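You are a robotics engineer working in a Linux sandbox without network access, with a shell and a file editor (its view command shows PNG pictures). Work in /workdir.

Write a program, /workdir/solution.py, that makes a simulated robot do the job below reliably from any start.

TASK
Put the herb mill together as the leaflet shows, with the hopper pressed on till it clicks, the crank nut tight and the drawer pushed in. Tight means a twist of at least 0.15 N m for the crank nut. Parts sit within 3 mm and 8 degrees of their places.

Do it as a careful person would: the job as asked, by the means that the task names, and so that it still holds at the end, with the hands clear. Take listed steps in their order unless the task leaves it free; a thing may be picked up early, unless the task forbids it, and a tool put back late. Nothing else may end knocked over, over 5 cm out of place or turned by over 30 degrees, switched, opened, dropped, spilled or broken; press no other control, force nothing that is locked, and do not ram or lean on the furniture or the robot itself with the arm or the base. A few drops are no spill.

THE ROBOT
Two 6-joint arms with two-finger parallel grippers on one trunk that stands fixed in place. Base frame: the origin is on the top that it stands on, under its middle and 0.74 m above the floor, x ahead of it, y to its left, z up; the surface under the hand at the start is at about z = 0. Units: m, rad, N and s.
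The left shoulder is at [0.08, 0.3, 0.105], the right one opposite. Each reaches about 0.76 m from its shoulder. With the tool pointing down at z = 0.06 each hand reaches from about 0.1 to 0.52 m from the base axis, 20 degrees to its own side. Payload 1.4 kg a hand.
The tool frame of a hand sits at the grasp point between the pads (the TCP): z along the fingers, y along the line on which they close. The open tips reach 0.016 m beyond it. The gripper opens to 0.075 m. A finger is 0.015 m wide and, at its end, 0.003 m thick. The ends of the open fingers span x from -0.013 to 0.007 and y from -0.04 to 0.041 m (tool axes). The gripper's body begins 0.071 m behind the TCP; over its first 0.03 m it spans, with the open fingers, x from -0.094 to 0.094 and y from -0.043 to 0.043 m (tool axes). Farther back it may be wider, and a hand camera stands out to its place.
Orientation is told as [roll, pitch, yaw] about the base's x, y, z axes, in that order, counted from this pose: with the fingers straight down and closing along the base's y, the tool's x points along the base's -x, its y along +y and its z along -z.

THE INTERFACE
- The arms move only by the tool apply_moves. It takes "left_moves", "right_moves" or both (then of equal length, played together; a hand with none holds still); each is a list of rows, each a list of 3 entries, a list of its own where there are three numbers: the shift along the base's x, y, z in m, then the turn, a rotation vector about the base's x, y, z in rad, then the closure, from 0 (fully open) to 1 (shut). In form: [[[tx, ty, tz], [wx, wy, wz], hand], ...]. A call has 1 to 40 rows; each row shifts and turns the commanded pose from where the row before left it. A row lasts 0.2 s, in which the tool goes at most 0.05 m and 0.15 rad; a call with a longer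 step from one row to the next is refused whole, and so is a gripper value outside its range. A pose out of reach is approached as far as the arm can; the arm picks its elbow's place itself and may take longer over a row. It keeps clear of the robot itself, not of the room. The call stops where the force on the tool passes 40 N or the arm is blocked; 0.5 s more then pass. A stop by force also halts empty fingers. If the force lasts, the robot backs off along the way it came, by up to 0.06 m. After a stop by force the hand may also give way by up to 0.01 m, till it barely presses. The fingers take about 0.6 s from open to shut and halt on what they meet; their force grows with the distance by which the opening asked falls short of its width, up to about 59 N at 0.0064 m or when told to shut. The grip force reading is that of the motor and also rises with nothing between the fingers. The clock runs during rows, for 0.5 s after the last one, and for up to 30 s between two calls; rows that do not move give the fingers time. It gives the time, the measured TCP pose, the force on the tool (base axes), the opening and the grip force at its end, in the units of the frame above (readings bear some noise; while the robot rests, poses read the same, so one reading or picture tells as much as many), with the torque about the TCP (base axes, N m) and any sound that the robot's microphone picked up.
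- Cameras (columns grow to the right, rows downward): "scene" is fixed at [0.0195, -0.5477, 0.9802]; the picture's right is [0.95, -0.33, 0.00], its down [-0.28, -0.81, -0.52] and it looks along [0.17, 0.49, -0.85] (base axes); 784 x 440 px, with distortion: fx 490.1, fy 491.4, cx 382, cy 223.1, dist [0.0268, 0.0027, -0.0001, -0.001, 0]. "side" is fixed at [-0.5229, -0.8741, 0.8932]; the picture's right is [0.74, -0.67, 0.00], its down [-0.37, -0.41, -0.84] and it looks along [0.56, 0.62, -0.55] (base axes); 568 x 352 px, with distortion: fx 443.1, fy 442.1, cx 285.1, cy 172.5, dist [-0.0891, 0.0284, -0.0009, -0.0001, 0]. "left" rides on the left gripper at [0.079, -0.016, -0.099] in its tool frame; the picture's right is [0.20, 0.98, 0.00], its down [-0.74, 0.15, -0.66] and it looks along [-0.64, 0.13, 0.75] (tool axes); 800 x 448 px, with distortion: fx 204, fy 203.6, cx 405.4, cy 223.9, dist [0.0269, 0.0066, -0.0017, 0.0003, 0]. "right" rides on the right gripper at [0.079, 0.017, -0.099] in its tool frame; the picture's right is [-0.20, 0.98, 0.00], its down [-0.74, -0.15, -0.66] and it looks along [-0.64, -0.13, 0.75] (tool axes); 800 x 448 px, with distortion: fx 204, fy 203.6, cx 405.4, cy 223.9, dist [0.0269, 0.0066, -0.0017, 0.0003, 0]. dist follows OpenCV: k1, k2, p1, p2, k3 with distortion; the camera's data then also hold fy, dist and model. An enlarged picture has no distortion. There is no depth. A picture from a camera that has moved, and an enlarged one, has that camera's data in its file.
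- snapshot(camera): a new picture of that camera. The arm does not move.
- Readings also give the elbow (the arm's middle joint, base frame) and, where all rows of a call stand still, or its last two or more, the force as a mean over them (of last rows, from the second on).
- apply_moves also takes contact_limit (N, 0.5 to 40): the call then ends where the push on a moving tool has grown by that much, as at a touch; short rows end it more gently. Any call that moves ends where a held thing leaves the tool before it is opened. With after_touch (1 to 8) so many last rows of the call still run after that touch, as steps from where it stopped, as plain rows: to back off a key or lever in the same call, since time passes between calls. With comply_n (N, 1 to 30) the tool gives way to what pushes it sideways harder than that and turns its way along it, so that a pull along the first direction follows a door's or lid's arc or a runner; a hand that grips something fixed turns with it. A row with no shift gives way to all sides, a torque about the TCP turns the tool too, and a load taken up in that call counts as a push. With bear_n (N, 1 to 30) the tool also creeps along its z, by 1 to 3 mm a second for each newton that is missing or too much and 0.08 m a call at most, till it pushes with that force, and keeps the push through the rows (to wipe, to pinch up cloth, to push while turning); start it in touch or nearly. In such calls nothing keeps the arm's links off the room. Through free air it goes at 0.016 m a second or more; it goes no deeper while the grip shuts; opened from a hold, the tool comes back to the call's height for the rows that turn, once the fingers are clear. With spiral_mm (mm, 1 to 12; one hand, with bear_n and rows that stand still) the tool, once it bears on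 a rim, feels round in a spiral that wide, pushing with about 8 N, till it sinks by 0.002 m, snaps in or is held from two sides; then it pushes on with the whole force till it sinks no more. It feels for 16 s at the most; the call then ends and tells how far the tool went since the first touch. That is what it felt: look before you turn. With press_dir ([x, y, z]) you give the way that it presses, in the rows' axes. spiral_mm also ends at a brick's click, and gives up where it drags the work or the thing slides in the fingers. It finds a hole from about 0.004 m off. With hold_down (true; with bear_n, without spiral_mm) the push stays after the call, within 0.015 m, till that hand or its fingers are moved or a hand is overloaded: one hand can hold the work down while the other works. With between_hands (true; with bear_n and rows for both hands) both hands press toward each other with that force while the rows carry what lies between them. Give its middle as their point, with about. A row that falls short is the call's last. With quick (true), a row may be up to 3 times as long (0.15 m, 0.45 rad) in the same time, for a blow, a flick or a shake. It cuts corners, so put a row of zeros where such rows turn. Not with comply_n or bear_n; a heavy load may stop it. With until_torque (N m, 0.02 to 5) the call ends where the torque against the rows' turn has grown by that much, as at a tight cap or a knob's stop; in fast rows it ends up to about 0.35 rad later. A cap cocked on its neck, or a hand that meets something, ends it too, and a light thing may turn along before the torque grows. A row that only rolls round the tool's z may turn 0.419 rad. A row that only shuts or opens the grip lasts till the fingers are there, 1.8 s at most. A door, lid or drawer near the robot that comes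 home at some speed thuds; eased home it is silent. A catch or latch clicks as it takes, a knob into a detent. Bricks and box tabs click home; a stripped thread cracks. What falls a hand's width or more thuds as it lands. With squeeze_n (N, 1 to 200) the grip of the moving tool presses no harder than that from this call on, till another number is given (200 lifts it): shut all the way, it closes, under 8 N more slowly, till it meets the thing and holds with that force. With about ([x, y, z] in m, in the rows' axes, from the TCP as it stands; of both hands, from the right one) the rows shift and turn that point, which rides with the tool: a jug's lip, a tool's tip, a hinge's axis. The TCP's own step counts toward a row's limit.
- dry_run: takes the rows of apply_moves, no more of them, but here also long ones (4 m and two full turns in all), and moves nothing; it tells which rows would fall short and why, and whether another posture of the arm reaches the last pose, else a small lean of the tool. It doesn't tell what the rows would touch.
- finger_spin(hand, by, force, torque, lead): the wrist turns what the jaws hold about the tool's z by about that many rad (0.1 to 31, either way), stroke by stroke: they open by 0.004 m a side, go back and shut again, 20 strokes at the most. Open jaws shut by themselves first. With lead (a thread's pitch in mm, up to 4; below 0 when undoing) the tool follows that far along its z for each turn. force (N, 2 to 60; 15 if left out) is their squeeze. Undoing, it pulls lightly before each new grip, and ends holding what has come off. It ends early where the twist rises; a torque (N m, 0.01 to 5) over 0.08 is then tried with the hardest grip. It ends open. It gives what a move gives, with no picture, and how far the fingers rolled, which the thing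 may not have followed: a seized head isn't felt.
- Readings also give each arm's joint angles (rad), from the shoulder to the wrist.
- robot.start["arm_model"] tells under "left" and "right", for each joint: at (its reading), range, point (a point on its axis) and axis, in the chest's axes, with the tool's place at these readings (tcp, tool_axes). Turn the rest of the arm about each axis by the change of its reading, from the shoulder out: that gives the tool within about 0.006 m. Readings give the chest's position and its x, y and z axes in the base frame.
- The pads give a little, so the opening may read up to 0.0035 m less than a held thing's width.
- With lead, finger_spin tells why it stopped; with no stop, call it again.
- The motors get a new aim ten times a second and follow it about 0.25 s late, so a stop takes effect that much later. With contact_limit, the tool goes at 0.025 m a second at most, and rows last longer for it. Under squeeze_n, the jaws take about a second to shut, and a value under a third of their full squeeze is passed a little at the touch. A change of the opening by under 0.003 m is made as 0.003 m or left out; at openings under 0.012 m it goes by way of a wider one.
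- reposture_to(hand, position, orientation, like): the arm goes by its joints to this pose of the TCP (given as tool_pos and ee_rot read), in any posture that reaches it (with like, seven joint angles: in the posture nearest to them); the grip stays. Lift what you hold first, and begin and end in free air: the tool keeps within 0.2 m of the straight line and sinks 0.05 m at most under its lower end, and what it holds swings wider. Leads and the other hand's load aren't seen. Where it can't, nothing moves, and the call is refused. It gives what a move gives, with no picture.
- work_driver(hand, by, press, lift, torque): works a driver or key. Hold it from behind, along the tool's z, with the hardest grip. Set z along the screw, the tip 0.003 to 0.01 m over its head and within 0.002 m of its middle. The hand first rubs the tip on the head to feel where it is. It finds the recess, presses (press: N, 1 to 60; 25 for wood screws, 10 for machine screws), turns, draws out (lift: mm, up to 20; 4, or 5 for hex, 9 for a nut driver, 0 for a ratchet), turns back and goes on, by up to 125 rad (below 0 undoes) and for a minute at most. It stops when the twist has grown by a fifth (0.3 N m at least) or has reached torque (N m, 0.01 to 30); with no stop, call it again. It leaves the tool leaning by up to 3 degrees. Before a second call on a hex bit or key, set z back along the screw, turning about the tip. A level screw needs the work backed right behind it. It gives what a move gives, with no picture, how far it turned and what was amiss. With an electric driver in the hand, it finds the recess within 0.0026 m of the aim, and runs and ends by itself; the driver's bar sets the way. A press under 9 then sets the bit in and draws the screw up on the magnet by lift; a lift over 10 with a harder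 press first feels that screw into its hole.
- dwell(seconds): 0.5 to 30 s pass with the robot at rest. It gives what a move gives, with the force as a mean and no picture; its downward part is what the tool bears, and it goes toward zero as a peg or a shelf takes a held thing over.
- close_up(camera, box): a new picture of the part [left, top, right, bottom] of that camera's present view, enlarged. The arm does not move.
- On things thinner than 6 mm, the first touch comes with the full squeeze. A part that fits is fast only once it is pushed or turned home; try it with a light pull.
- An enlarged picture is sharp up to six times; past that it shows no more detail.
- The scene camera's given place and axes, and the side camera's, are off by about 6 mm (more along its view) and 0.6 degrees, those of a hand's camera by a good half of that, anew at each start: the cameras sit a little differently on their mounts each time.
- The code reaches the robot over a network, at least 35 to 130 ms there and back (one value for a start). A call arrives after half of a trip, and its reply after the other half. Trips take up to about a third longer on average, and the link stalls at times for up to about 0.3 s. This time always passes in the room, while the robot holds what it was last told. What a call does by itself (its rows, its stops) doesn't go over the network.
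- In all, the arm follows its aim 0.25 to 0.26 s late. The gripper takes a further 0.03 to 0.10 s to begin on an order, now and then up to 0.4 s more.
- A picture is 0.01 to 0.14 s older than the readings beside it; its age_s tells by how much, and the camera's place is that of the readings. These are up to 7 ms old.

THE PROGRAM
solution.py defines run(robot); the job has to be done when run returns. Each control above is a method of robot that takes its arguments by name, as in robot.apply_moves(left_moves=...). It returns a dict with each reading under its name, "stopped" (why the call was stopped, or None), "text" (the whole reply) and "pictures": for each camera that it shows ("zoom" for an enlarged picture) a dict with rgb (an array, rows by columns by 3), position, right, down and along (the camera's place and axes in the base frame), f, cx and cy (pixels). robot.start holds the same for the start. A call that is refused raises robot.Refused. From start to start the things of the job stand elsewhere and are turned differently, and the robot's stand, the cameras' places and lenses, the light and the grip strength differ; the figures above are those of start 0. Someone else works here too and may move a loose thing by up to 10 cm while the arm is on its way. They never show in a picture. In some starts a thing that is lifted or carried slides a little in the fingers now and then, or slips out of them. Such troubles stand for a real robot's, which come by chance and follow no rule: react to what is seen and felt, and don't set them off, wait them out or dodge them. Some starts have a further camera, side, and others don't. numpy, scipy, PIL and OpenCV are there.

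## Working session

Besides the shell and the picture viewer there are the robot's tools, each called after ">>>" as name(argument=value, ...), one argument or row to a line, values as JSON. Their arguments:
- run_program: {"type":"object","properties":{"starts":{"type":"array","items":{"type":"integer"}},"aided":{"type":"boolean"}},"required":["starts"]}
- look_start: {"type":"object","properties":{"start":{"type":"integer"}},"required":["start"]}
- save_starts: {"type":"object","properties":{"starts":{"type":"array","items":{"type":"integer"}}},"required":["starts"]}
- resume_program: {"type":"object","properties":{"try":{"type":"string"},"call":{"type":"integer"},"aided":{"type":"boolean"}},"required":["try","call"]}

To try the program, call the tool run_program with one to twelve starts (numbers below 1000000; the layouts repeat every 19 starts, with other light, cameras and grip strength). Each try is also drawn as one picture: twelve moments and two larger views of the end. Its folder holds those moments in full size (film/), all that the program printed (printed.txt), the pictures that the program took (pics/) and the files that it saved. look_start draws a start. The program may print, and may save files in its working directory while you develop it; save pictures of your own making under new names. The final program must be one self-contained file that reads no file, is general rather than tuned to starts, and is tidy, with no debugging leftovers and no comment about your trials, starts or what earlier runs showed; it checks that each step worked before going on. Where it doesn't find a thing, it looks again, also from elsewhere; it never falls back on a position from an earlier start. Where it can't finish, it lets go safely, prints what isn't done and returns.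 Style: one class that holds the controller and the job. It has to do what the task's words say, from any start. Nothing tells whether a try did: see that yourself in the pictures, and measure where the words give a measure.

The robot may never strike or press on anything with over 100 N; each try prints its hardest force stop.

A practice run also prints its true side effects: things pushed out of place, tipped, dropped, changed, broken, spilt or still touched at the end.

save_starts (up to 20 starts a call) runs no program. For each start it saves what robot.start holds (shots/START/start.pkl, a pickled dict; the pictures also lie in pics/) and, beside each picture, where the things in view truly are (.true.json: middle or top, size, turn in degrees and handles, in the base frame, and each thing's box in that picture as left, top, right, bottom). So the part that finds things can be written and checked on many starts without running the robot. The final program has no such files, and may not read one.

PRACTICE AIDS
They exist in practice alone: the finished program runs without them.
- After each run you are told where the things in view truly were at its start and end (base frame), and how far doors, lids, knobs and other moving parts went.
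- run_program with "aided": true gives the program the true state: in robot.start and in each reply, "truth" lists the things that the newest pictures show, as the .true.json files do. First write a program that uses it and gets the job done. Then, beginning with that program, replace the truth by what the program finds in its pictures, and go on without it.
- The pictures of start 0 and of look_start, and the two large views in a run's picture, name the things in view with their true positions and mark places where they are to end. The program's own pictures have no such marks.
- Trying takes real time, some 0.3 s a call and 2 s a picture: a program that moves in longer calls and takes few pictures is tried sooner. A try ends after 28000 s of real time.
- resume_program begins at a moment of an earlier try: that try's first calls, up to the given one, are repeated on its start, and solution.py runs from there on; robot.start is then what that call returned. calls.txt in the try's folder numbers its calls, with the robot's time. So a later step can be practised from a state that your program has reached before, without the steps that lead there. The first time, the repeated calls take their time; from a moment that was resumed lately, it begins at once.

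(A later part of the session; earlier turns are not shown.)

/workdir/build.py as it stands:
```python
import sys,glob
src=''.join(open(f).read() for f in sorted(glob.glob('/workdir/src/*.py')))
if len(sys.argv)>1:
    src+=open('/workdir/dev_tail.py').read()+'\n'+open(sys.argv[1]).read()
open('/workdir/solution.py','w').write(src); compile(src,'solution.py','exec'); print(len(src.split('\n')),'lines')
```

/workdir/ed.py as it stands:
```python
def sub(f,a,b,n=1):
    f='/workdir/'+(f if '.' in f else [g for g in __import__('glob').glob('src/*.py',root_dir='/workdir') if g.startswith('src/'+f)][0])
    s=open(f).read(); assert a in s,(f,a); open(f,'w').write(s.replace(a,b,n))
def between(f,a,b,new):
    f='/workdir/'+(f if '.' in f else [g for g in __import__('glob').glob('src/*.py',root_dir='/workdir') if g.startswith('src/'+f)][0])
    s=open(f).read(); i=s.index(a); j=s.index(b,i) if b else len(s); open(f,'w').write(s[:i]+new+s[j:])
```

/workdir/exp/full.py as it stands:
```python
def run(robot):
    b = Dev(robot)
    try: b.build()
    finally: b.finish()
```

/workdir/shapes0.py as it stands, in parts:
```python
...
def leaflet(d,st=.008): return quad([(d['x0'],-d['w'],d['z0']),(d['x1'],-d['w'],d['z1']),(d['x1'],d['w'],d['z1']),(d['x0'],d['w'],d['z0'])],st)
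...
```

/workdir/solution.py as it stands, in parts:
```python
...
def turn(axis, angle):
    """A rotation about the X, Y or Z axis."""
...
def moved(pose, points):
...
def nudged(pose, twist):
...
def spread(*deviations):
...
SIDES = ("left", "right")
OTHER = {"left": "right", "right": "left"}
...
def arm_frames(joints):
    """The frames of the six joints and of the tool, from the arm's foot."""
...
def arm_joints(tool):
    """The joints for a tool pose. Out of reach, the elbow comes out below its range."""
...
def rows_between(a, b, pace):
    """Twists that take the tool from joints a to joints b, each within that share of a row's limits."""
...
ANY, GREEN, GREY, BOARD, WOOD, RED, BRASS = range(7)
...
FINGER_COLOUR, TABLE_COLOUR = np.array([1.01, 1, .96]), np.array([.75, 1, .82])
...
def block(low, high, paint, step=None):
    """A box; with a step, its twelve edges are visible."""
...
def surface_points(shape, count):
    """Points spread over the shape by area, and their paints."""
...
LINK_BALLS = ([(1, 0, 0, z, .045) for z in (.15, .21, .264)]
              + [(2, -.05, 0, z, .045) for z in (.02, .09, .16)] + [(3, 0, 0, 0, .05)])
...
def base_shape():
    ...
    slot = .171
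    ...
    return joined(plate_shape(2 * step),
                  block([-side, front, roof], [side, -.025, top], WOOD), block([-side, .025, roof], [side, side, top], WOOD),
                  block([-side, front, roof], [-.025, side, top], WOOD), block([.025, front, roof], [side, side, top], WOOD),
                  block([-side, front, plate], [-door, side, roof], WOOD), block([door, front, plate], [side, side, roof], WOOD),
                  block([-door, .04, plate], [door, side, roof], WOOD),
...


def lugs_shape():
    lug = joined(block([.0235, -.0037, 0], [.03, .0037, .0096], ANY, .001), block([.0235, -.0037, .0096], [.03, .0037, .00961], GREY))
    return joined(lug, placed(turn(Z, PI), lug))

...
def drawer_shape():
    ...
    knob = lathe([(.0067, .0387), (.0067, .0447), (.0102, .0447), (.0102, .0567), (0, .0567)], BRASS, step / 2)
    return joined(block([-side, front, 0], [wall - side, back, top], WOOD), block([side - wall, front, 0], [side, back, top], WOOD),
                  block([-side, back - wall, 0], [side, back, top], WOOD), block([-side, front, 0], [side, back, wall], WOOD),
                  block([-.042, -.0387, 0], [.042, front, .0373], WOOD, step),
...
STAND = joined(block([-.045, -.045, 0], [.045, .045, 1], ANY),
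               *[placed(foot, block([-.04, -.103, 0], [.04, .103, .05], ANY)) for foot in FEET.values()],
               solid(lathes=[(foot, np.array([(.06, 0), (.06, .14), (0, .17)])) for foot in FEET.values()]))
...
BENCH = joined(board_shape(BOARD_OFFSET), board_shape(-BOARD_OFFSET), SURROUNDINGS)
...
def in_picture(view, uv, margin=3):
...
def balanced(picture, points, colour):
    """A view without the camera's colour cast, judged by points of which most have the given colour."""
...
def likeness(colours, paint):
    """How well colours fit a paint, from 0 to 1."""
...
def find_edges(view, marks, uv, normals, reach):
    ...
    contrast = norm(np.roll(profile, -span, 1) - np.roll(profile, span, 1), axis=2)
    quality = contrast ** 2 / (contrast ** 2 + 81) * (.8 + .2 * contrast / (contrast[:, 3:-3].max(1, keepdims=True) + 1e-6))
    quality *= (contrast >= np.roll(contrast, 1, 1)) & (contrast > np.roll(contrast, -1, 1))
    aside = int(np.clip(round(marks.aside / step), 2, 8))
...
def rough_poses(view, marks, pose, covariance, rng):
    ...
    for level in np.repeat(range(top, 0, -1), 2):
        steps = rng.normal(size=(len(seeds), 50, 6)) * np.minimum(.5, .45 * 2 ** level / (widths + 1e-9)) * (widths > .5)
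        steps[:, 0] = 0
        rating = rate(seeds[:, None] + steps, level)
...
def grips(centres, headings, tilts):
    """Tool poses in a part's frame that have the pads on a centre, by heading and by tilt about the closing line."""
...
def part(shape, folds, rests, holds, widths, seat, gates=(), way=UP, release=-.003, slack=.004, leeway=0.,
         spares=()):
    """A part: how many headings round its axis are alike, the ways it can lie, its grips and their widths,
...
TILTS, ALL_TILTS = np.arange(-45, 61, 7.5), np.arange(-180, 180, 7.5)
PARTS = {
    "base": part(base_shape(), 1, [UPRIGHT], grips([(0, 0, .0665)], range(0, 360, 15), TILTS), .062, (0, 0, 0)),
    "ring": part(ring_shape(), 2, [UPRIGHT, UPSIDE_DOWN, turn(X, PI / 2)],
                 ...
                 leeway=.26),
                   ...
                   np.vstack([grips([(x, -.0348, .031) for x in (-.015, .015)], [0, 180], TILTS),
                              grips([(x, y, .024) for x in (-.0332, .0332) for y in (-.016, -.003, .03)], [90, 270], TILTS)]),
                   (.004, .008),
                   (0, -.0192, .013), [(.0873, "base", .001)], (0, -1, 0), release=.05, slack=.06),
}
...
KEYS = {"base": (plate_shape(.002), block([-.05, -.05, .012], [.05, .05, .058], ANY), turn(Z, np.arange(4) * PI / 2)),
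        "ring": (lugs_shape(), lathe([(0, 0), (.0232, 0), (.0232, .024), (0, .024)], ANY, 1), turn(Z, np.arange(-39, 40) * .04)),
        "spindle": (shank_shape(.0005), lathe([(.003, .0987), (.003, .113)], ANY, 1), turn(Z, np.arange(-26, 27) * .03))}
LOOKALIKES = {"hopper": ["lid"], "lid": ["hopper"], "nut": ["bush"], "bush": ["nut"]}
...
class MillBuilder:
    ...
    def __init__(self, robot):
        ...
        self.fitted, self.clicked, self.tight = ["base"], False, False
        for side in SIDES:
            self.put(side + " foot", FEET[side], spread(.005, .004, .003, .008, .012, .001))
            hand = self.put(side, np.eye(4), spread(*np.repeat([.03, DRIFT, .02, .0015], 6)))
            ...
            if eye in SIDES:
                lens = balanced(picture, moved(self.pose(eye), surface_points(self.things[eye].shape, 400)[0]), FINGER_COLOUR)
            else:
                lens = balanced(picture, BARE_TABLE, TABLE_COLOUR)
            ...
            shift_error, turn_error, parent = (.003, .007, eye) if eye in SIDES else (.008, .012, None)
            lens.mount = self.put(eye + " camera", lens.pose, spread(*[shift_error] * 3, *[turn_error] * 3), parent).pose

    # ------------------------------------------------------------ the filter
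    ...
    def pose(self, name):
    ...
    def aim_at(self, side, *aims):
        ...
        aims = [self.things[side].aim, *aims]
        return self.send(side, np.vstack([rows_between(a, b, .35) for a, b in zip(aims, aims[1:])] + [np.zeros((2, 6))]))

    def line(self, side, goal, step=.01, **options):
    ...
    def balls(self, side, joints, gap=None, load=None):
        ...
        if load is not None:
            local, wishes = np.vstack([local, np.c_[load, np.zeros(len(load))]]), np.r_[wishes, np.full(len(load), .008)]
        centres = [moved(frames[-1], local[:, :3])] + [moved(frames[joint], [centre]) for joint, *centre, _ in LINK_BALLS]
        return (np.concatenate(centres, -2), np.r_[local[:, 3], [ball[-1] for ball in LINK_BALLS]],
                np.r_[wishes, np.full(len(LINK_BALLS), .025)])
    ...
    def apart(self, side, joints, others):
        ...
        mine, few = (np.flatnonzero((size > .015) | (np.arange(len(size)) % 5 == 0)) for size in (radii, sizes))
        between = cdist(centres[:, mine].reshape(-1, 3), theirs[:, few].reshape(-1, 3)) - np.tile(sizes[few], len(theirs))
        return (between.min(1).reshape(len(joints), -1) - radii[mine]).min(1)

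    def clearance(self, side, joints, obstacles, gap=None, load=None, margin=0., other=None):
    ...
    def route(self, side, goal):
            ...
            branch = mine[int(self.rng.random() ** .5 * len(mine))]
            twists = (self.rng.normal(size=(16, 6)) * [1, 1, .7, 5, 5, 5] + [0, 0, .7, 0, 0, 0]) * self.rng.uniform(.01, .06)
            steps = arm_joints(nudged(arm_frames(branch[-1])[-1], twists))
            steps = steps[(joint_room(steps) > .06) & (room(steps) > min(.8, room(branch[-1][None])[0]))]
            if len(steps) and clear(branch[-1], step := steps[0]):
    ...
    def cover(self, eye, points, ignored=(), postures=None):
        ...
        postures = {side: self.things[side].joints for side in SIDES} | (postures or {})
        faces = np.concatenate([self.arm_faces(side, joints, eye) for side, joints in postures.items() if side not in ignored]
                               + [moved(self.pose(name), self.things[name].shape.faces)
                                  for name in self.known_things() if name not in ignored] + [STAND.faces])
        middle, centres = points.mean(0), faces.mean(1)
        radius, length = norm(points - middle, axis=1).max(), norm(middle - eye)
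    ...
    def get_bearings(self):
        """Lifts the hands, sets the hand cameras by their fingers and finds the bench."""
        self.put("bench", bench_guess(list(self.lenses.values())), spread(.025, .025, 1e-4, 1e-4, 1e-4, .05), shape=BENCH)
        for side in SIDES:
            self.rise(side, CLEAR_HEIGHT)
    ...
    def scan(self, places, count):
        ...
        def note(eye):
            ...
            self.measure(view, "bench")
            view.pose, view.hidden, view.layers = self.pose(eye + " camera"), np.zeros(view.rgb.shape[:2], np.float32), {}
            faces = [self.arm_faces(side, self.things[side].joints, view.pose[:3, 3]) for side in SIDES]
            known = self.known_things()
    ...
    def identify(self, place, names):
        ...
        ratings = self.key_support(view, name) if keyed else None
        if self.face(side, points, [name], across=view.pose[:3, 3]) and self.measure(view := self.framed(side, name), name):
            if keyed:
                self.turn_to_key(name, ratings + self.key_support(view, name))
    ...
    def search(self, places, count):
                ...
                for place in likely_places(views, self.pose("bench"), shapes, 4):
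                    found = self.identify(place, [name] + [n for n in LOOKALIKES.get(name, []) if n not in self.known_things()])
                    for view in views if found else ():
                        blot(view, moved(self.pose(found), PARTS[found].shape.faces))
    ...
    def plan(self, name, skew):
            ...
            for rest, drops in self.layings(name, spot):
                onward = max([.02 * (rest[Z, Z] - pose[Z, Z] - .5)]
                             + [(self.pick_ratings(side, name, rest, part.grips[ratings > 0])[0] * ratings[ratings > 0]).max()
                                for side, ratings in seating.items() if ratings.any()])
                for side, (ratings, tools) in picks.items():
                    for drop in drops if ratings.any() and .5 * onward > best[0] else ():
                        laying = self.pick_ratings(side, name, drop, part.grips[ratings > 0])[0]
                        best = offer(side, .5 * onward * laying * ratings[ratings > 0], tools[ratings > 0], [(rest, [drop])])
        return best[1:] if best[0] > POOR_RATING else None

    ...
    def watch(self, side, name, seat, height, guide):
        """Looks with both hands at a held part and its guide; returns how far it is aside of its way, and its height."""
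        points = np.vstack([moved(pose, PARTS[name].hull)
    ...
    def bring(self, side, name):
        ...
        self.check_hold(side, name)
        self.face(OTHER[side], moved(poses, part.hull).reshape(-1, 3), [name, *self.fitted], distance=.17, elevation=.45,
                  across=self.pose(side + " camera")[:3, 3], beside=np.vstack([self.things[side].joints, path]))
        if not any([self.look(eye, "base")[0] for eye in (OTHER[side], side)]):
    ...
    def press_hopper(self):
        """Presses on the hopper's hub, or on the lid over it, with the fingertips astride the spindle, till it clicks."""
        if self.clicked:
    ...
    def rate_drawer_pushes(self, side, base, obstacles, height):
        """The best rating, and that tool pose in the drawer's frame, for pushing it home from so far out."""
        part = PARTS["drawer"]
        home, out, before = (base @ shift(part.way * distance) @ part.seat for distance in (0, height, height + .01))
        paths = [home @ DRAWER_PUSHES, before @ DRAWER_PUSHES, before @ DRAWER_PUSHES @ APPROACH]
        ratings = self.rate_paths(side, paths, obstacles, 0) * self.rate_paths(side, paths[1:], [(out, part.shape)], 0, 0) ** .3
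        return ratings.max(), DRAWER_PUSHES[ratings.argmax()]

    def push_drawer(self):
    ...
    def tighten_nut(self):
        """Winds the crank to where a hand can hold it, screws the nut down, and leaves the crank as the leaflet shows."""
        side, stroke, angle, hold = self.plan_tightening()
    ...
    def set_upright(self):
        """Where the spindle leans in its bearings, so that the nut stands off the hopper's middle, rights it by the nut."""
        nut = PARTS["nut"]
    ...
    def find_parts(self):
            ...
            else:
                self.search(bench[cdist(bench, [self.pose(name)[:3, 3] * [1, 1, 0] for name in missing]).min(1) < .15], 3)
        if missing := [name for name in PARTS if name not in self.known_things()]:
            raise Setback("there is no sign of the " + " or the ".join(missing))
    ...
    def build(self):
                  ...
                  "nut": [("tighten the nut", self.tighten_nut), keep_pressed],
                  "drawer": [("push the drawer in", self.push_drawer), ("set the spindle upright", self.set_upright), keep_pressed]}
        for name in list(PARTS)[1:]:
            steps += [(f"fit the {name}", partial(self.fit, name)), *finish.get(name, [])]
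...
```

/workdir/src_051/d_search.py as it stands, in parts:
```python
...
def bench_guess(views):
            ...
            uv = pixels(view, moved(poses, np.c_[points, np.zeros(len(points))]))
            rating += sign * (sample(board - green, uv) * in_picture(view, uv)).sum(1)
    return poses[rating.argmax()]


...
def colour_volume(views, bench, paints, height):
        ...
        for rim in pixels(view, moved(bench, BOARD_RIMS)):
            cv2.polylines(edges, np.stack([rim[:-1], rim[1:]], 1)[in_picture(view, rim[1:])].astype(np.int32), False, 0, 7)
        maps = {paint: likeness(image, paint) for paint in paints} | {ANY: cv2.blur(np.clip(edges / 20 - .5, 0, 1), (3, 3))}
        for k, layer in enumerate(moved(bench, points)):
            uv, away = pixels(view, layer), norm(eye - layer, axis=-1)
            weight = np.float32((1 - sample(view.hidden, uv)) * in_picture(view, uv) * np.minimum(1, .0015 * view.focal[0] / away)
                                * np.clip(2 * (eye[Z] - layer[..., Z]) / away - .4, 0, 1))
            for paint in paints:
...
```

```bash
cd /workdir; cp solution.py v/before_wrap.py; python3 - <<'E'
from ed import *
I=' '*18
sub('b','''WOOD), block([-side, .025, roof]''','WOOD),\n'+I+'block([-side, .025, roof]')
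sub('b','''WOOD), block([.025, front, roof]''','WOOD),\n'+I+'block([.025, front, roof]')
sub('b','''WOOD), block([door, front, plate]''','WOOD),\n'+I+'block([door, front, plate]')
sub('b','''ANY, .001), block([.0235, -.0037, .0096]''','ANY, .001),\n'+' '*17+'block([.0235, -.0037, .0096]')
sub('b','''WOOD), block([side - wall, front, 0]''','WOOD),\n'+I+'block([side - wall, front, 0]')
sub('b','''WOOD), block([-side, front, 0], [side, back, wall]''','WOOD),\n'+I+'block([-side, front, 0], [side, back, wall]')
sub('c','''    quality = contrast ** 2 / (contrast ** 2 + 81) * (.8 + .2 * contrast / (contrast[:, 3:-3].max(1, keepdims=True) + 1e-6))
''','''    strongest = contrast[:, 3:-3].max(1, keepdims=True) + 1e-6
    quality = contrast ** 2 / (contrast ** 2 + 81) * (.8 + .2 * contrast / strongest)
''')
sub('c','''        steps = rng.normal(size=(len(seeds), 50, 6)) * np.minimum(.5, .45 * 2 ** level / (widths + 1e-9)) * (widths > .5)
''','''        stride = np.minimum(.5, .45 * 2 ** level / (widths + 1e-9)) * (widths > .5)
        steps = rng.normal(size=(len(seeds), 50, 6)) * stride
''')
sub('d','''            cv2.polylines(edges, np.stack([rim[:-1], rim[1:]], 1)[in_picture(view, rim[1:])].astype(np.int32), False, 0, 7)
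        maps = {paint: likeness(image, paint) for paint in paints} | {ANY: cv2.blur(np.clip(edges / 20 - .5, 0, 1), (3, 3))}
''','''            stretches = np.stack([rim[:-1], rim[1:]], 1)[in_picture(view, rim[1:])]
            cv2.polylines(edges, stretches.astype(np.int32), False, 0, 7)
        maps = {paint: likeness(image, paint) for paint in paints}
        maps[ANY] = cv2.blur(np.clip(edges / 20 - .5, 0, 1), (3, 3))
''')
sub('d','''in_picture(view, uv) * np.minimum(1, .0015 * view.focal[0] / away)
''','''in_picture(view, uv)
                                * np.minimum(1, .0015 * view.focal[0] / away)
''')
sub('e','''for y in (-.016, -.003, .03)], [90, 270], TILTS)]),
                   (.004, .008),
                   (0, -.0192, .013),''','''for y in (-.016, -.003, .03)],
                                    [90, 270], TILTS)]),
                   (.004, .008), (0, -.0192, .013),''')
sub('e','''ANY, 1), turn(Z, np.arange(-39, 40) * .04)),''','''ANY, 1),
                 turn(Z, np.arange(-39, 40) * .04)),''')
sub('e','''ANY, 1), turn(Z, np.arange(-26, 27) * .03))}''','''ANY, 1),
                    turn(Z, np.arange(-26, 27) * .03))}''')
sub('f','''                lens = balanced(picture, moved(self.pose(eye), surface_points(self.things[eye].shape, 400)[0]), FINGER_COLOUR)
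''','''                fingers = moved(self.pose(eye), surface_points(self.things[eye].shape, 400)[0])
                lens = balanced(picture, fingers, FINGER_COLOUR)
''')
sub('f','''            lens.mount = self.put(eye + " camera", lens.pose, spread(*[shift_error] * 3, *[turn_error] * 3), parent).pose
''','''            doubt = spread(*[shift_error] * 3, *[turn_error] * 3)
            lens.mount = self.put(eye + " camera", lens.pose, doubt, parent).pose
''')
sub('g','''        return self.send(side, np.vstack([rows_between(a, b, .35) for a, b in zip(aims, aims[1:])] + [np.zeros((2, 6))]))
''','''        rows = [rows_between(a, b, .35) for a, b in zip(aims, aims[1:])]
        return self.send(side, np.vstack([*rows, np.zeros((2, 6))]))
''')
sub('g','''            local, wishes = np.vstack([local, np.c_[load, np.zeros(len(load))]]), np.r_[wishes, np.full(len(load), .008)]
        centres = [moved(frames[-1], local[:, :3])] + [moved(frames[joint], [centre]) for joint, *centre, _ in LINK_BALLS]
''','''            local = np.vstack([local, np.c_[load, np.zeros(len(load))]])
            wishes = np.r_[wishes, np.full(len(load), .008)]
        centres = [moved(frames[-1], local[:, :3])]
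        centres += [moved(frames[joint], [centre]) for joint, *centre, _ in LINK_BALLS]
''')
sub('g','''        between = cdist(centres[:, mine].reshape(-1, 3), theirs[:, few].reshape(-1, 3)) - np.tile(sizes[few], len(theirs))
''','''        between = cdist(centres[:, mine].reshape(-1, 3), theirs[:, few].reshape(-1, 3))
        between -= np.tile(sizes[few], len(theirs))
''')
sub('g','''            twists = (self.rng.normal(size=(16, 6)) * [1, 1, .7, 5, 5, 5] + [0, 0, .7, 0, 0, 0]) * self.rng.uniform(.01, .06)
            steps = arm_joints(nudged(arm_frames(branch[-1])[-1], twists))
''','''            twists = self.rng.normal(size=(16, 6)) * [1, 1, .7, 5, 5, 5] + [0, 0, .7, 0, 0, 0]
            steps = arm_joints(nudged(arm_frames(branch[-1])[-1], twists * self.rng.uniform(.01, .06)))
''')
sub('h','''        faces = np.concatenate([self.arm_faces(side, joints, eye) for side, joints in postures.items() if side not in ignored]
                               + [moved(self.pose(name), self.things[name].shape.faces)
                                  for name in self.known_things() if name not in ignored] + [STAND.faces])
''','''        arms = [self.arm_faces(side, joints, eye) for side, joints in postures.items() if side not in ignored]
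        things = [moved(self.pose(name), self.things[name].shape.faces)
                  for name in self.known_things() if name not in ignored]
        faces = np.concatenate([*arms, *things, STAND.faces])
''')
sub('h','''        self.put("bench", bench_guess(list(self.lenses.values())), spread(.025, .025, 1e-4, 1e-4, 1e-4, .05), shape=BENCH)
''','''        self.put("bench", bench_guess(self.lenses.values()), spread(.025, .025, 1e-4, 1e-4, 1e-4, .05), shape=BENCH)
''')
sub('h','''            view.pose, view.hidden, view.layers = self.pose(eye + " camera"), np.zeros(view.rgb.shape[:2], np.float32), {}
''','''            view.pose, view.layers = self.pose(eye + " camera"), {}
            view.hidden = np.zeros(view.rgb.shape[:2], np.float32)
''')
sub('h','''        if self.face(side, points, [name], across=view.pose[:3, 3]) and self.measure(view := self.framed(side, name), name):
''','''        facing = self.face(side, points, [name], across=view.pose[:3, 3])
        if facing and self.measure(view := self.framed(side, name), name):
''')
sub('h','''                    found = self.identify(place, [name] + [n for n in LOOKALIKES.get(name, []) if n not in self.known_things()])
''','''                    others = [other for other in LOOKALIKES.get(name, []) if other not in self.known_things()]
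                    found = self.identify(place, [name, *others])
''')
sub('i','''                onward = max([.02 * (rest[Z, Z] - pose[Z, Z] - .5)]
                             + [(self.pick_ratings(side, name, rest, part.grips[ratings > 0])[0] * ratings[ratings > 0]).max()
                                for side, ratings in seating.items() if ratings.any()])
                for side, (ratings, tools) in picks.items():
                    for drop in drops if ratings.any() and .5 * onward > best[0] else ():
                        laying = self.pick_ratings(side, name, drop, part.grips[ratings > 0])[0]
                        best = offer(side, .5 * onward * laying * ratings[ratings > 0], tools[ratings > 0], [(rest, [drop])])
''','''                onward = max([.02 * (rest[Z, Z] - pose[Z, Z] - .5)]
                             + [also_at(rest, side, rates).max() for side, rates in seating.items() if rates.any()])
                for side, (ratings, tools) in picks.items():
                    for drop in drops if ratings.any() and .5 * onward > best[0] else ():
                        laying = .5 * onward * also_at(drop, side, ratings)
                        best = offer(side, laying, tools[ratings > 0], [(rest, [drop])])
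''')
sub('i','''        for side in SIDES:
            best = offer(side, picks[side][0] * seating''','''        def also_at(place, side, ratings):
            """The ratings of the usable grips, times how well they do with the part at another place."""
            return self.pick_ratings(side, name, place, part.grips[ratings > 0])[0] * ratings[ratings > 0]

        for side in SIDES:
            best = offer(side, picks[side][0] * seating''')
sub('i','Looks with both hands at a held part and its guide; returns how far it is aside of its way, and its height.','Looks with both hands at a held part and its guide; returns how far it is off its way, and its height.')
sub('i','''        self.face(OTHER[side], moved(poses, part.hull).reshape(-1, 3), [name, *self.fitted], distance=.17, elevation=.45,
''','''        points = moved(poses, part.hull).reshape(-1, 3)
        self.face(OTHER[side], points, [name, *self.fitted], distance=.17, elevation=.45,
''')
sub('i',"Presses on the hopper's hub, or on the lid over it, with the fingertips astride the spindle, till it clicks.","Presses the hopper's hub, or the lid over it, with the fingertips astride the spindle, till it clicks.")
sub('i','''        ratings = self.rate_paths(side, paths, obstacles, 0) * self.rate_paths(side, paths[1:], [(out, part.shape)], 0, 0) ** .3
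''','''        ratings = self.rate_paths(side, paths, obstacles, 0)
        ratings *= self.rate_paths(side, paths[1:], [(out, part.shape)], 0, 0) ** .3
''')
sub('i','''        part = PARTS["drawer"]
        height = self.height("drawer")
        choices = {side: self.rate_drawer_pushes(side, self.pose("base"), self.obstacles("drawer"), height) for side in SIDES}
''','''        part, height, obstacles = PARTS["drawer"], self.height("drawer"), self.obstacles("drawer")
        choices = {side: self.rate_drawer_pushes(side, self.pose("base"), obstacles, height) for side in SIDES}
''')
sub('j',"Winds the crank to where a hand can hold it, screws the nut down, and leaves the crank as the leaflet shows.","Winds the crank to where a hand can hold it, screws the nut down, and sets the crank as in the leaflet.")
sub('j',"Where the spindle leans in its bearings, so that the nut stands off the hopper's middle, rights it by the nut.","Rights the spindle by the nut if it leans in its bearings, so that the nut is off the hopper's middle.")
sub('k','''                self.search(bench[cdist(bench, [self.pose(name)[:3, 3] * [1, 1, 0] for name in missing]).min(1) < .15], 3)
''','''                last_seen = [self.pose(name)[:3, 3] * [1, 1, 0] for name in missing]
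                self.search(bench[cdist(bench, last_seen).min(1) < .15], 3)
''')
sub('k','''self.push_drawer), ("set the spindle upright", self.set_upright), keep_pressed]}''','''self.push_drawer), ("set the spindle upright", self.set_upright),
                             keep_pressed]}''')
E
python3 build.py; awk 'length>120{print FILENAME":"FNR":"$0}' src/*.py; grep -n "def bench_guess" -A16 src/d_search.py | grep -n "views"; python3 t_plan2.py 0 1 2 3 4 5 > v/after2.txt; diff <(sed 's/ [0-9]*s$//' v/after2.txt) <(head -6 v/after.txt | sed 's/ [0-9]*s$//') && echo same
```

```text
2287 lines
1:8:def bench_guess(views):
9:16-    for view in views:
same
```

```bash
cd /workdir; cp -r src src_052; python3 build.py exp/full.py
```

```text
2417 lines
```

>>> run_program(
  starts=[133,134,135,136,137,138,139,140,141,142,143,144],
  aided=false,
)

```text
start 133: the program ran to its end; ended at 1361 s after 931 calls; force stops 0; side effects: none; picture: runs/052_start133/film.png
truly, at the start (base frame, m): mill base middle [0.356, -0.025, 0.035], turned -60.0 degrees; ring burr middle [0.2, 0.041, 0.012], turned -126.0 degrees; burr spindle middle [0.13, 0.167, 0.056], turned 5.0 degrees; bearing bush middle [0.327, -0.212, 0.018], turned -63.0 degrees; hopper lid middle [0.378, -0.376, 0.019], turned 75.0 degrees; mill crank middle [0.145, -0.132, 0.017], turned 58.0 degrees; mill drawer middle [0.37, 0.364, 0.027], turned 150.0 degrees; mill hopper middle [0.253, 0.221, 0.038], turned -71.0 degrees; crank nut middle [0.293, -0.415, 0.015], turned -161.0 degrees; parts board middle [0.316, 0.277, 0.009], turned -90.0 degrees; parts board middle [0.318, -0.303, 0.004], turned -90.0 degrees; leaflet middle [0.578, -0.012, 0.133], turned -90.0 degrees
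truly, at the end (base frame, m): mill base middle [0.356, -0.025, 0.035], turned -60.0 degrees; ring burr middle [0.366, -0.019, 0.07], turned -61.0 degrees; burr spindle middle [0.367, -0.02, 0.107], turned 118.0 degrees; bearing bush middle [0.367, -0.02, 0.106], turned -13.0 degrees; hopper lid middle [0.367, -0.02, 0.123], turned 143.0 degrees; mill crank middle [0.388, -0.054, 0.152], turned -58.0 degrees; mill drawer middle [0.348, -0.029, 0.031], turned -60.0 degrees; mill hopper middle [0.367, -0.019, 0.088], turned -103.0 degrees; crank nut middle [0.368, -0.021, 0.155], turned 7.0 degrees; parts board middle [0.318, -0.303, 0.004], turned -90.0 degrees; parts board middle [0.316, 0.277, 0.009], turned -90.0 degrees
Trying to fit the lid: the lid won't go in.
The mill is put together.

start 134: the program ran to its end; ended at 1272 s after 813 calls; force stops 0; side effects: none; picture: runs/052_start134/film.png
truly, at the start (base frame, m): mill base middle [0.361, -0.128, 0.035], turned -107.0 degrees; ring burr middle [0.187, -0.072, 0.012], turned -111.0 degrees; burr spindle middle [0.379, 0.343, 0.056], turned 61.0 degrees; bearing bush middle [0.631, -0.447, 0.01], turned -152.0 degrees; hopper lid middle [0.423, -0.573, 0.016], turned 68.0 degrees; mill crank middle [0.162, -0.45, 0.025], turned -38.0 degrees; mill drawer middle [0.225, 0.197, 0.027], turned -87.0 degrees; mill hopper middle [0.421, 0.204, 0.038], turned 13.0 degrees; crank nut middle [0.436, -0.288, 0.015], turned -97.0 degrees; parts board middle [0.335, 0.175, 0.009], turned -91.0 degrees; parts board middle [0.325, -0.405, 0.004], turned -91.0 degrees; leaflet middle [0.592, -0.12, 0.133], turned -91.0 degrees
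truly, at the end (base frame, m): mill base middle [0.361, -0.128, 0.035], turned -107.0 degrees; ring burr middle [0.373, -0.132, 0.07], turned -108.0 degrees; burr spindle middle [0.372, -0.132, 0.107], turned -26.0 degrees; bearing bush middle [0.372, -0.132, 0.106], turned -84.0 degrees; hopper lid middle [0.372, -0.132, 0.123], turned 136.0 degrees; mill crank middle [0.358, -0.169, 0.152], turned -111.0 degrees; mill drawer middle [0.353, -0.126, 0.031], turned -107.0 degrees; mill hopper middle [0.373, -0.132, 0.088], turned -37.0 degrees; crank nut middle [0.372, -0.133, 0.155], turned 180.0 degrees; parts board middle [0.325, -0.405, 0.004], turned -91.0 degrees; parts board middle [0.335, 0.175, 0.009], turned -91.0 degrees; leaflet middle [0.592, -0.12, 0.133], turned -91.0 degrees
Trying to fit the hopper: the base isn't where it was.
Trying to fit the hopper: the hopper isn't where it was.
The mill is put together.

start 135: the program ran to its end; ended at 1098 s after 768 calls; force stops 0; side effects: none; picture: runs/052_start135/film.png
truly, at the start (base frame, m): mill base middle [0.346, 0.087, 0.035], turned 36.0 degrees; ring burr middle [0.457, 0.361, 0.02], turned -65.0 degrees; burr spindle middle [0.359, 0.298, 0.064], turned 156.0 degrees; bearing bush middle [0.401, -0.38, 0.012], turned 175.0 degrees; hopper lid middle [0.397, -0.098, 0.019], turned -113.0 degrees; mill crank middle [0.225, -0.311, 0.025], turned -104.0 degrees; mill drawer middle [0.178, 0.382, 0.026], turned -1.0 degrees; mill hopper middle [0.441, 0.484, 0.038], turned 123.0 degrees; crank nut middle [0.473, -0.237, 0.015], turned 134.0 degrees; parts board middle [0.35, 0.372, 0.009], turned -91.0 degrees; parts board middle [0.344, -0.208, 0.004],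 turned -91.0 degrees; leaflet middle [0.608, 0.079, 0.133], turned -91.0 degrees; washing tub middle [0.296, -0.685, 0.03], turned -90.0 degrees; tea towel middle [0.279, -0.704, 0.028], its own corners [[0.287, -0.605, 0.009], [0.387, -0.648, 0.005], [0.343, -0.704, 0.035], [0.163, -0.696, 0.005]], 17% lying open
truly, at the end (base frame, m): mill base middle [0.346, 0.087, 0.035], turned 36.0 degrees; ring burr middle [0.339, 0.097, 0.07], turned -143.0 degrees; burr spindle middle [0.34, 0.097, 0.107], turned -59.0 degrees; bearing bush middle [0.34, 0.097, 0.106], turned -25.0 degrees; hopper lid middle [0.34, 0.097, 0.123], turned -105.0 degrees; mill crank middle [0.372, 0.119, 0.152], turned 34.0 degrees; mill drawer middle [0.351, 0.08, 0.031], turned 36.0 degrees; mill hopper middle [0.339, 0.096, 0.088], turned 67.0 degrees; crank nut middle [0.341, 0.097, 0.155], turned -95.0 degrees; parts board middle [0.344, -0.208, 0.004], turned -91.0 degrees; parts board middle [0.35, 0.372, 0.009], turned -91.0 degrees; leaflet middle [0.608, 0.079, 0.133], turned -91.0 degrees
The mill is put together.

start 136: the program ran to its end; ended at 1304 s after 873 calls; force stops 0; side effects: none; picture: runs/052_start136/film.png
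truly, at the start (base frame, m): mill base middle [0.388, 0.204, 0.035], turned 2.0 degrees; ring burr middle [0.184, 0.342, 0.02], turned -145.0 degrees; burr spindle middle [0.36, 0.403, 0.064], turned -171.0 degrees; bearing bush middle [0.356, 0.054, 0.018], turned 158.0 degrees; hopper lid middle [0.187, 0.057, 0.016], turned -12.0 degrees; mill crank middle [0.387, -0.077, 0.025], turned -8.0 degrees; mill drawer middle [0.482, 0.488, 0.027], turned 101.0 degrees; mill hopper middle [0.451, 0.609, 0.038], turned 73.0 degrees; crank nut middle [0.494, -0.122, 0.015], turned -37.0 degrees; parts board middle [0.314, 0.494, 0.009], turned -87.0 degrees; parts board middle [0.345, -0.086, 0.004], turned -87.0 degrees; washing tub middle [0.296, -0.585, 0.03], turned -90.0 degrees; tea towel middle [0.279, -0.604, 0.028], its own corners [[0.287, -0.505, 0.009], [0.387, -0.548, 0.005], [0.343, -0.604, 0.035], [0.163, -0.596, 0.005]], 17% lying open
truly, at the end (base frame, m): mill base middle [0.388, 0.204, 0.035], turned 2.0 degrees; ring burr middle [0.388, 0.216, 0.07], turned 2.0 degrees; burr spindle middle [0.388, 0.217, 0.107], turned 175.0 degrees; bearing bush middle [0.388, 0.216, 0.106], turned -163.0 degrees; hopper lid middle [0.388, 0.217, 0.123], turned 28.0 degrees; mill crank middle [0.427, 0.218, 0.152], turned 2.0 degrees; mill drawer middle [0.388, 0.196, 0.031], turned 2.0 degrees; mill hopper middle [0.387, 0.216, 0.088], turned 18.0 degrees; crank nut middle [0.389, 0.217, 0.155], turned 12.0 degrees; parts board middle [0.314, 0.494, 0.009], turned -87.0 degrees; parts board middle [0.345, -0.086, 0.004], turned -87.0 degrees; washing tub middle [0.296, -0.585, 0.03], turned -90.0 degrees; tea towel middle [0.279, -0.604, 0.028], its own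 corners [[0.287, -0.505, 0.009], [0.387, -0.548, 0.005], [0.343, -0.604, 0.035], [0.163, -0.596, 0.005]], 17% lying open; leaflet middle [0.591, 0.218, 0.133], turned -87.0 degrees
Trying to fit the bush: the bush isn't where it was.
Trying to fit the crank: the left arm was stopped in row 9 (left hand): the held thing left the tool; the commanded pose is now the measured one.
The mill is put together.

start 137: the program ran to its end; ended at 1168 s after 807 calls; force stops 0; side effects: none; picture: runs/052_start137/film.png
truly, at the start (base frame, m): mill base middle [0.375, -0.005, 0.035], turned -22.0 degrees; ring burr middle [0.377, 0.412, 0.019], turned 95.0 degrees; burr spindle middle [0.22, 0.063, 0.056], turned 160.0 degrees; bearing bush middle [0.324, -0.258, 0.018], turned 132.0 degrees; hopper lid middle [0.423, -0.19, 0.019], turned -78.0 degrees; mill crank middle [0.204, -0.287, 0.025], turned 62.0 degrees; mill drawer middle [0.249, 0.26, 0.027], turned 57.0 degrees; mill hopper middle [0.452, 0.265, 0.038], turned 158.0 degrees; crank nut middle [0.401, -0.277, 0.015], turned 68.0 degrees; parts board middle [0.346, 0.258, 0.009], turned -90.0 degrees; parts board middle [0.346, -0.322, 0.004], turned -90.0 degrees; leaflet middle [0.607, -0.032, 0.133], turned -90.0 degrees
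truly, at the end (base frame, m): mill base middle [0.375, -0.005, 0.035], turned -22.0 degrees; ring burr middle [0.379, 0.006, 0.07], turned -22.0 degrees; burr spindle middle [0.381, 0.005, 0.107], turned 156.0 degrees; bearing bush middle [0.38, 0.005, 0.106], turned 119.0 degrees; hopper lid middle [0.38, 0.005, 0.123], turned -16.0 degrees; mill crank middle [0.417, -0.01, 0.152], turned -23.0 degrees; mill drawer middle [0.372, -0.013, 0.031], turned -22.0 degrees; mill hopper middle [0.38, 0.006, 0.088], turned 119.0 degrees; crank nut middle [0.382, 0.004, 0.155], turned -2.0 degrees; parts board middle [0.346, -0.322, 0.004], turned -90.0 degrees; parts board middle [0.346, 0.258, 0.009], turned -90.0 degrees
Trying to set the spindle upright: the spindle leans.
The mill is put together.

start 138: the program ran to its end; ended at 1267 s after 790 calls; force stops 0; side effects: none; picture: runs/052_start138/film.png
truly, at the start (base frame, m): mill base middle [0.307, 0.004, 0.035], turned 94.0 degrees; ring burr middle [0.503, 0.291, 0.02], turned -15.0 degrees; burr spindle middle [0.376, 0.155, 0.064], turned -49.0 degrees; bearing bush middle [0.535, -0.29, 0.01], turned 85.0 degrees; hopper lid middle [0.359, -0.237, 0.019], turned 11.0 degrees; mill crank middle [0.215, -0.291, 0.025], turned -25.0 degrees; mill drawer middle [0.303, 0.323, 0.027], turned -157.0 degrees; mill hopper middle [0.562, 0.38, 0.036], turned 91.0 degrees; crank nut middle [0.194, -0.19, 0.015], turned -97.0 degrees; parts board middle [0.375, 0.285, 0.009], turned -94.0 degrees; parts board middle [0.332, -0.293, 0.004], turned -94.0 degrees; leaflet middle [0.614, -0.023, 0.133], turned -94.0 degrees
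truly, at the end (base frame, m): mill base middle [0.307, 0.005, 0.035], turned 94.0 degrees; ring burr middle [0.295, 0.004, 0.07], turned -86.0 degrees; burr spindle middle [0.294, 0.004, 0.107], turned -178.0 degrees; hopper lid middle [0.294, 0.004, 0.123], turned 55.0 degrees; mill crank middle [0.291, 0.043, 0.152], turned 94.0 degrees; mill drawer middle [0.315, 0.006, 0.031], turned 94.0 degrees; mill hopper middle [0.295, 0.004, 0.088], turned 42.0 degrees; crank nut middle [0.294, 0.005, 0.155], turned 118.0 degrees; parts board middle [0.332, -0.293, 0.004], turned -94.0 degrees; parts board middle [0.375, 0.285, 0.009], turned -94.0 degrees
Trying to fit the ring: the ring isn't where it was.
The mill is put together.

start 139: the program ran to its end; ended at 1041 s after 699 calls; force stops 0; side effects: none; picture: runs/052_start139/film.png
truly, at the start (base frame, m): mill base middle [0.342, -0.013, 0.035], turned -114.0 degrees; ring burr middle [0.354, 0.164, 0.02], turned 64.0 degrees; burr spindle middle [0.417, 0.419, 0.064], turned 78.0 degrees; bearing bush middle [0.286, -0.3, 0.018], turned -165.0 degrees; hopper lid middle [0.42, -0.194, 0.019], turned 41.0 degrees; mill crank middle [0.407, -0.386, 0.025], turned -85.0 degrees; mill drawer middle [0.202, 0.226, 0.027], turned -20.0 degrees; mill hopper middle [0.511, 0.383, 0.036], turned -164.0 degrees; crank nut middle [0.479, -0.384, 0.015], turned -102.0 degrees; parts board middle [0.361, -0.305, 0.004], turned -87.0 degrees; parts board middle [0.336, 0.275, 0.009], turned -88.0 degrees; leaflet middle [0.61, -0.003, 0.133], turned -87.0 degrees
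truly, at the end (base frame, m): mill base middle [0.342, -0.013, 0.035], turned -114.0 degrees; ring burr middle [0.353, -0.018, 0.07], turned 66.0 degrees; burr spindle middle [0.353, -0.018, 0.107], turned -119.0 degrees; bearing bush middle [0.353, -0.018, 0.106], turned -128.0 degrees; hopper lid middle [0.353, -0.018, 0.123], turned 64.0 degrees; mill crank middle [0.337, -0.054, 0.152], turned -114.0 degrees; mill drawer middle [0.335, -0.009, 0.031], turned -114.0 degrees; mill hopper middle [0.353, -0.018, 0.088], turned 148.0 degrees; crank nut middle [0.353, -0.019, 0.155], turned 86.0 degrees; parts board middle [0.336, 0.275, 0.009], turned -88.0 degrees; parts board middle [0.361, -0.305, 0.004], turned -87.0 degrees
The mill is put together.

start 140: the program ran to its end; ended at 1880 s after 1245 calls; force stops 0; side effects: none; picture: runs/052_start140/film.png
truly, at the start (base frame, m): mill base middle [0.341, -0.026, 0.035], turned 52.0 degrees; ring burr middle [0.425, 0.23, 0.02], turned 111.0 degrees; burr spindle middle [0.208, 0.227, 0.064], turned -129.0 degrees; bearing bush middle [0.173, -0.336, 0.018], turned 60.0 degrees; hopper lid middle [0.497, -0.423, 0.017], turned -31.0 degrees; mill crank middle [0.298, -0.46, 0.027], turned -79.0 degrees; mill drawer middle [0.253, 0.372, 0.027], turned 162.0 degrees; mill hopper middle [0.448, 0.349, 0.038], turned -173.0 degrees; crank nut middle [0.369, -0.234, 0.015], turned 34.0 degrees; parts board middle [0.358, 0.262, 0.009], turned -93.0 degrees; parts board middle [0.327, -0.318, 0.004], turned -93.0 degrees; washing tub middle [0.296, -0.785, 0.03], turned -90.0 degrees; tea towel middle [0.279, -0.804, 0.028], its own corners [[0.287, -0.705, 0.009], [0.387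, -0.748, 0.005], [0.343, -0.804, 0.035], [0.163, -0.796, 0.005]], 17% lying open; leaflet middle [0.604, -0.042, 0.133], turned -93.0 degrees
truly, at the end (base frame, m): mill base middle [0.341, -0.026, 0.035], turned 52.0 degrees; ring burr middle [0.332, -0.019, 0.07], turned 53.0 degrees; burr spindle middle [0.332, -0.018, 0.107], turned -133.0 degrees; bearing bush middle [0.332, -0.019, 0.106], turned -178.0 degrees; hopper lid middle [0.332, -0.019, 0.123], turned 24.0 degrees; mill crank middle [0.355, 0.013, 0.153], turned 54.0 degrees; mill drawer middle [0.348, -0.03, 0.031], turned 52.0 degrees; mill hopper middle [0.332, -0.019, 0.088], turned 136.0 degrees; crank nut middle [0.332, -0.018, 0.155], turned 98.0 degrees; parts board middle [0.327, -0.318, 0.004], turned -93.0 degrees; parts board middle [0.358, 0.262, 0.009], turned -93.0 degrees
Trying to set the spindle upright: the spindle leans.
Trying to set the spindle upright: the spindle leans.
Trying to set the spindle upright: the spindle leans.
Trying to set the spindle upright: the spindle leans.
Trying to set the spindle upright: the spindle leans.
The mill is put together.

start 141: the program ran to its end; ended at 1124 s after 720 calls; force stops 0; side effects: none; picture: runs/052_start141/film.png
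truly, at the start (base frame, m): mill base middle [0.319, 0.085, 0.035], turned 127.0 degrees; ring burr middle [0.2, 0.302, 0.02], turned 7.0 degrees; burr spindle middle [0.469, -0.035, 0.056], turned 99.0 degrees; bearing bush middle [0.209, -0.306, 0.018], turned -117.0 degrees; hopper lid middle [0.248, -0.134, 0.019], turned -179.0 degrees; mill crank middle [0.256, -0.365, 0.025], turned 24.0 degrees; mill drawer middle [0.202, 0.458, 0.027], turned -44.0 degrees; mill hopper middle [0.418, 0.411, 0.038], turned 178.0 degrees; crank nut middle [0.364, -0.304, 0.015], turned 162.0 degrees; parts board middle [0.346, 0.358, 0.009], turned -90.0 degrees; parts board middle [0.346, -0.222, 0.004], turned -90.0 degrees; leaflet middle [0.607, 0.068, 0.133], turned -90.0 degrees; washing tub middle [0.296, -0.685, 0.03], turned -90.0 degrees; tea towel middle [0.279, -0.704, 0.028], its own corners [[0.287, -0.605, 0.009], [0.387, -0.648, 0.005], [0.343, -0.704, 0.035], [0.163, -0.696, 0.005]], 17% lying open
truly, at the end (base frame, m): mill base middle [0.318, 0.085, 0.035], turned 127.0 degrees; ring burr middle [0.309, 0.079, 0.07], turned 127.0 degrees; burr spindle middle [0.308, 0.079, 0.107], turned -144.0 degrees; bearing bush middle [0.308, 0.079, 0.106], turned -118.0 degrees; hopper lid middle [0.308, 0.078, 0.123], turned -162.0 degrees; mill crank middle [0.283, 0.109, 0.152], turned 128.0 degrees; mill drawer middle [0.326, 0.09, 0.031], turned 127.0 degrees; mill hopper middle [0.309, 0.078, 0.088], turned 106.0 degrees; crank nut middle [0.307, 0.079, 0.155], turned -122.0 degrees; parts board middle [0.346, 0.358, 0.009], turned -90.0 degrees; parts board middle [0.346, -0.222, 0.004], turned -90.0 degrees; leaflet middle [0.607, 0.068, 0.133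], turned -90.0 degrees
The mill is put together.

start 142: the program ran to its end; ended at 1180 s after 765 calls; force stops 0; side effects: none; picture: runs/052_start142/film.png
truly, at the start (base frame, m): mill base middle [0.362, 0.161, 0.035], turned 159.0 degrees; ring burr middle [0.386, 0.352, 0.02], turned -49.0 degrees; burr spindle middle [0.221, 0.257, 0.056], turned -163.0 degrees; bearing bush middle [0.206, 0.114, 0.01], turned -115.0 degrees; hopper lid middle [0.475, -0.232, 0.019], turned -14.0 degrees; mill crank middle [0.202, -0.184, 0.025], turned 169.0 degrees; mill drawer middle [0.211, 0.385, 0.027], turned -19.0 degrees; mill hopper middle [0.29, 0.565, 0.038], turned 151.0 degrees; crank nut middle [0.193, -0.077, 0.015], turned 53.0 degrees; parts board middle [0.377, 0.46, 0.009], turned -92.0 degrees; parts board middle [0.356, -0.119, 0.004], turned -92.0 degrees; leaflet middle [0.628, 0.161, 0.133], turned -92.0 degrees; washing tub middle [0.296, -0.585, 0.03], turned -90.0 degrees; tea towel middle [0.279, -0.604, 0.028], its own corners [[0.287, -0.505, 0.009], [0.387, -0.548, 0.005], [0.343, -0.604, 0.035], [0.163, -0.596, 0.005]], 17% lying open
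truly, at the end (base frame, m): mill base middle [0.362, 0.161, 0.035], turned 159.0 degrees; ring burr middle [0.358, 0.151, 0.07], turned -22.0 degrees; burr spindle middle [0.357, 0.151, 0.107], turned -117.0 degrees; bearing bush middle [0.357, 0.151, 0.106], turned -62.0 degrees; hopper lid middle [0.357, 0.151, 0.123], turned 9.0 degrees; mill crank middle [0.321, 0.165, 0.152], turned 159.0 degrees; mill drawer middle [0.366, 0.169, 0.031], turned 159.0 degrees; mill hopper middle [0.358, 0.15, 0.088], turned 68.0 degrees; crank nut middle [0.356, 0.151, 0.155], turned 1.0 degrees; parts board middle [0.377, 0.46, 0.009], turned -92.0 degrees; parts board middle [0.356, -0.119, 0.004], turned -92.0 degrees; washing tub middle [0.296, -0.585, 0.03], turned -90.0 degrees; tea towel middle [0.279, -0.604, 0.028], its own corners [[0.287, -0.505, 0.009], [0.387, -0.548, 0.005], [0.343, -0.604, 0.035], [0.163, -0.596, 0.005]], 17% lying open; leaflet middle [0.628, 0.161, 0.133], turned -92.0 degrees
The mill is put together.

start 143: the program ran to its end; ended at 1238 s after 850 calls; force stops 0; side effects: none; picture: runs/052_start143/film.png
truly, at the start (base frame, m): mill base middle [0.31, -0.113, 0.035], turned -165.0 degrees; ring burr middle [0.345, 0.063, 0.02], turned -71.0 degrees; burr spindle middle [0.616, 0.122, 0.01], turned 127.0 degrees; bearing bush middle [0.4, -0.526, 0.018], turned -90.0 degrees; hopper lid middle [0.433, -0.289, 0.019], turned 138.0 degrees; mill crank middle [0.239, -0.392, 0.025], turned 12.0 degrees; mill drawer middle [0.244, 0.265, 0.027], turned -54.0 degrees; mill hopper middle [0.525, 0.264, 0.038], turned -168.0 degrees; crank nut middle [0.325, -0.278, 0.015], turned -38.0 degrees; parts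 board middle [0.376, 0.162, 0.009], turned -91.0 degrees; parts board middle [0.364, -0.418, 0.004], turned -91.0 degrees; leaflet middle [0.631, -0.133, 0.133], turned -91.0 degrees
truly, at the end (base frame, m): mill base middle [0.31, -0.113, 0.035], turned -165.0 degrees; ring burr middle [0.313, -0.125, 0.07], turned -165.0 degrees; burr spindle middle [0.313, -0.126, 0.107], turned 99.0 degrees; bearing bush middle [0.313, -0.126, 0.106], turned -29.0 degrees; hopper lid middle [0.313, -0.126, 0.123], turned -168.0 degrees; mill crank middle [0.275, -0.135, 0.152], turned -167.0 degrees; mill drawer middle [0.309, -0.105, 0.031], turned -165.0 degrees; mill hopper middle [0.313, -0.125, 0.088], turned 150.0 degrees; crank nut middle [0.312, -0.126, 0.155], turned 1.0 degrees; parts board middle [0.364, -0.418, 0.004], turned -91.0 degrees; parts board middle [0.376, 0.162, 0.009], turned -91.0 degrees; leaflet middle [0.631, -0.133, 0.133], turned -91.0 degrees
Trying to set the spindle upright: the spindle leans.
The mill is put together.

start 144: the program ran to its end; ended at 1171 s after 789 calls; force stops 0; side effects: none; picture: runs/052_start144/film.png
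truly, at the start (base frame, m): mill base middle [0.386, 0.041, 0.035], turned -91.0 degrees; ring burr middle [0.213, 0.197, 0.02], turned 139.0 degrees; burr spindle middle [0.232, -0.019, 0.056], turned -165.0 degrees; bearing bush middle [0.414, -0.167, 0.018], turned -22.0 degrees; hopper lid middle [0.206, -0.222, 0.019], turned -84.0 degrees; mill crank middle [0.496, -0.392, 0.025], turned -28.0 degrees; mill drawer middle [0.258, 0.372, 0.027], turned 81.0 degrees; mill hopper middle [0.381, 0.198, 0.038], turned 48.0 degrees; crank nut middle [0.486, -0.259, 0.015], turned 34.0 degrees; parts board middle [0.355, 0.321, 0.009], turned -89.0 degrees; parts board middle [0.364, -0.26, 0.004], turned -89.0 degrees; leaflet middle [0.621, 0.035, 0.133], turned -89.0 degrees; washing tub middle [0.296, -0.685, 0.03], turned -90.0 degrees; tea towel middle [0.279, -0.704, 0.028], its own corners [[0.287, -0.605, 0.009], [0.387, -0.648, 0.005], [0.343, -0.704, 0.035], [0.163, -0.696, 0.005]], 17% lying open
truly, at the end (base frame, m): mill base middle [0.387, 0.041, 0.035], turned -91.0 degrees; ring burr middle [0.399, 0.04, 0.07], turned 90.0 degrees; burr spindle middle [0.398, 0.04, 0.107], turned 86.0 degrees; hopper lid middle [0.398, 0.04, 0.123], turned -20.0 degrees; mill crank middle [0.399, 0.001, 0.152], turned -89.0 degrees; mill drawer middle [0.378, 0.041, 0.031], turned -91.0 degrees; mill hopper middle [0.399, 0.041, 0.088], turned 30.0 degrees; crank nut middle [0.398, 0.039, 0.155], turned -159.0 degrees; parts board middle [0.364, -0.26, 0.004], turned -89.0 degrees; parts board middle [0.355, 0.321, 0.009], turned -89.0 degrees
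The mill is put together.
```

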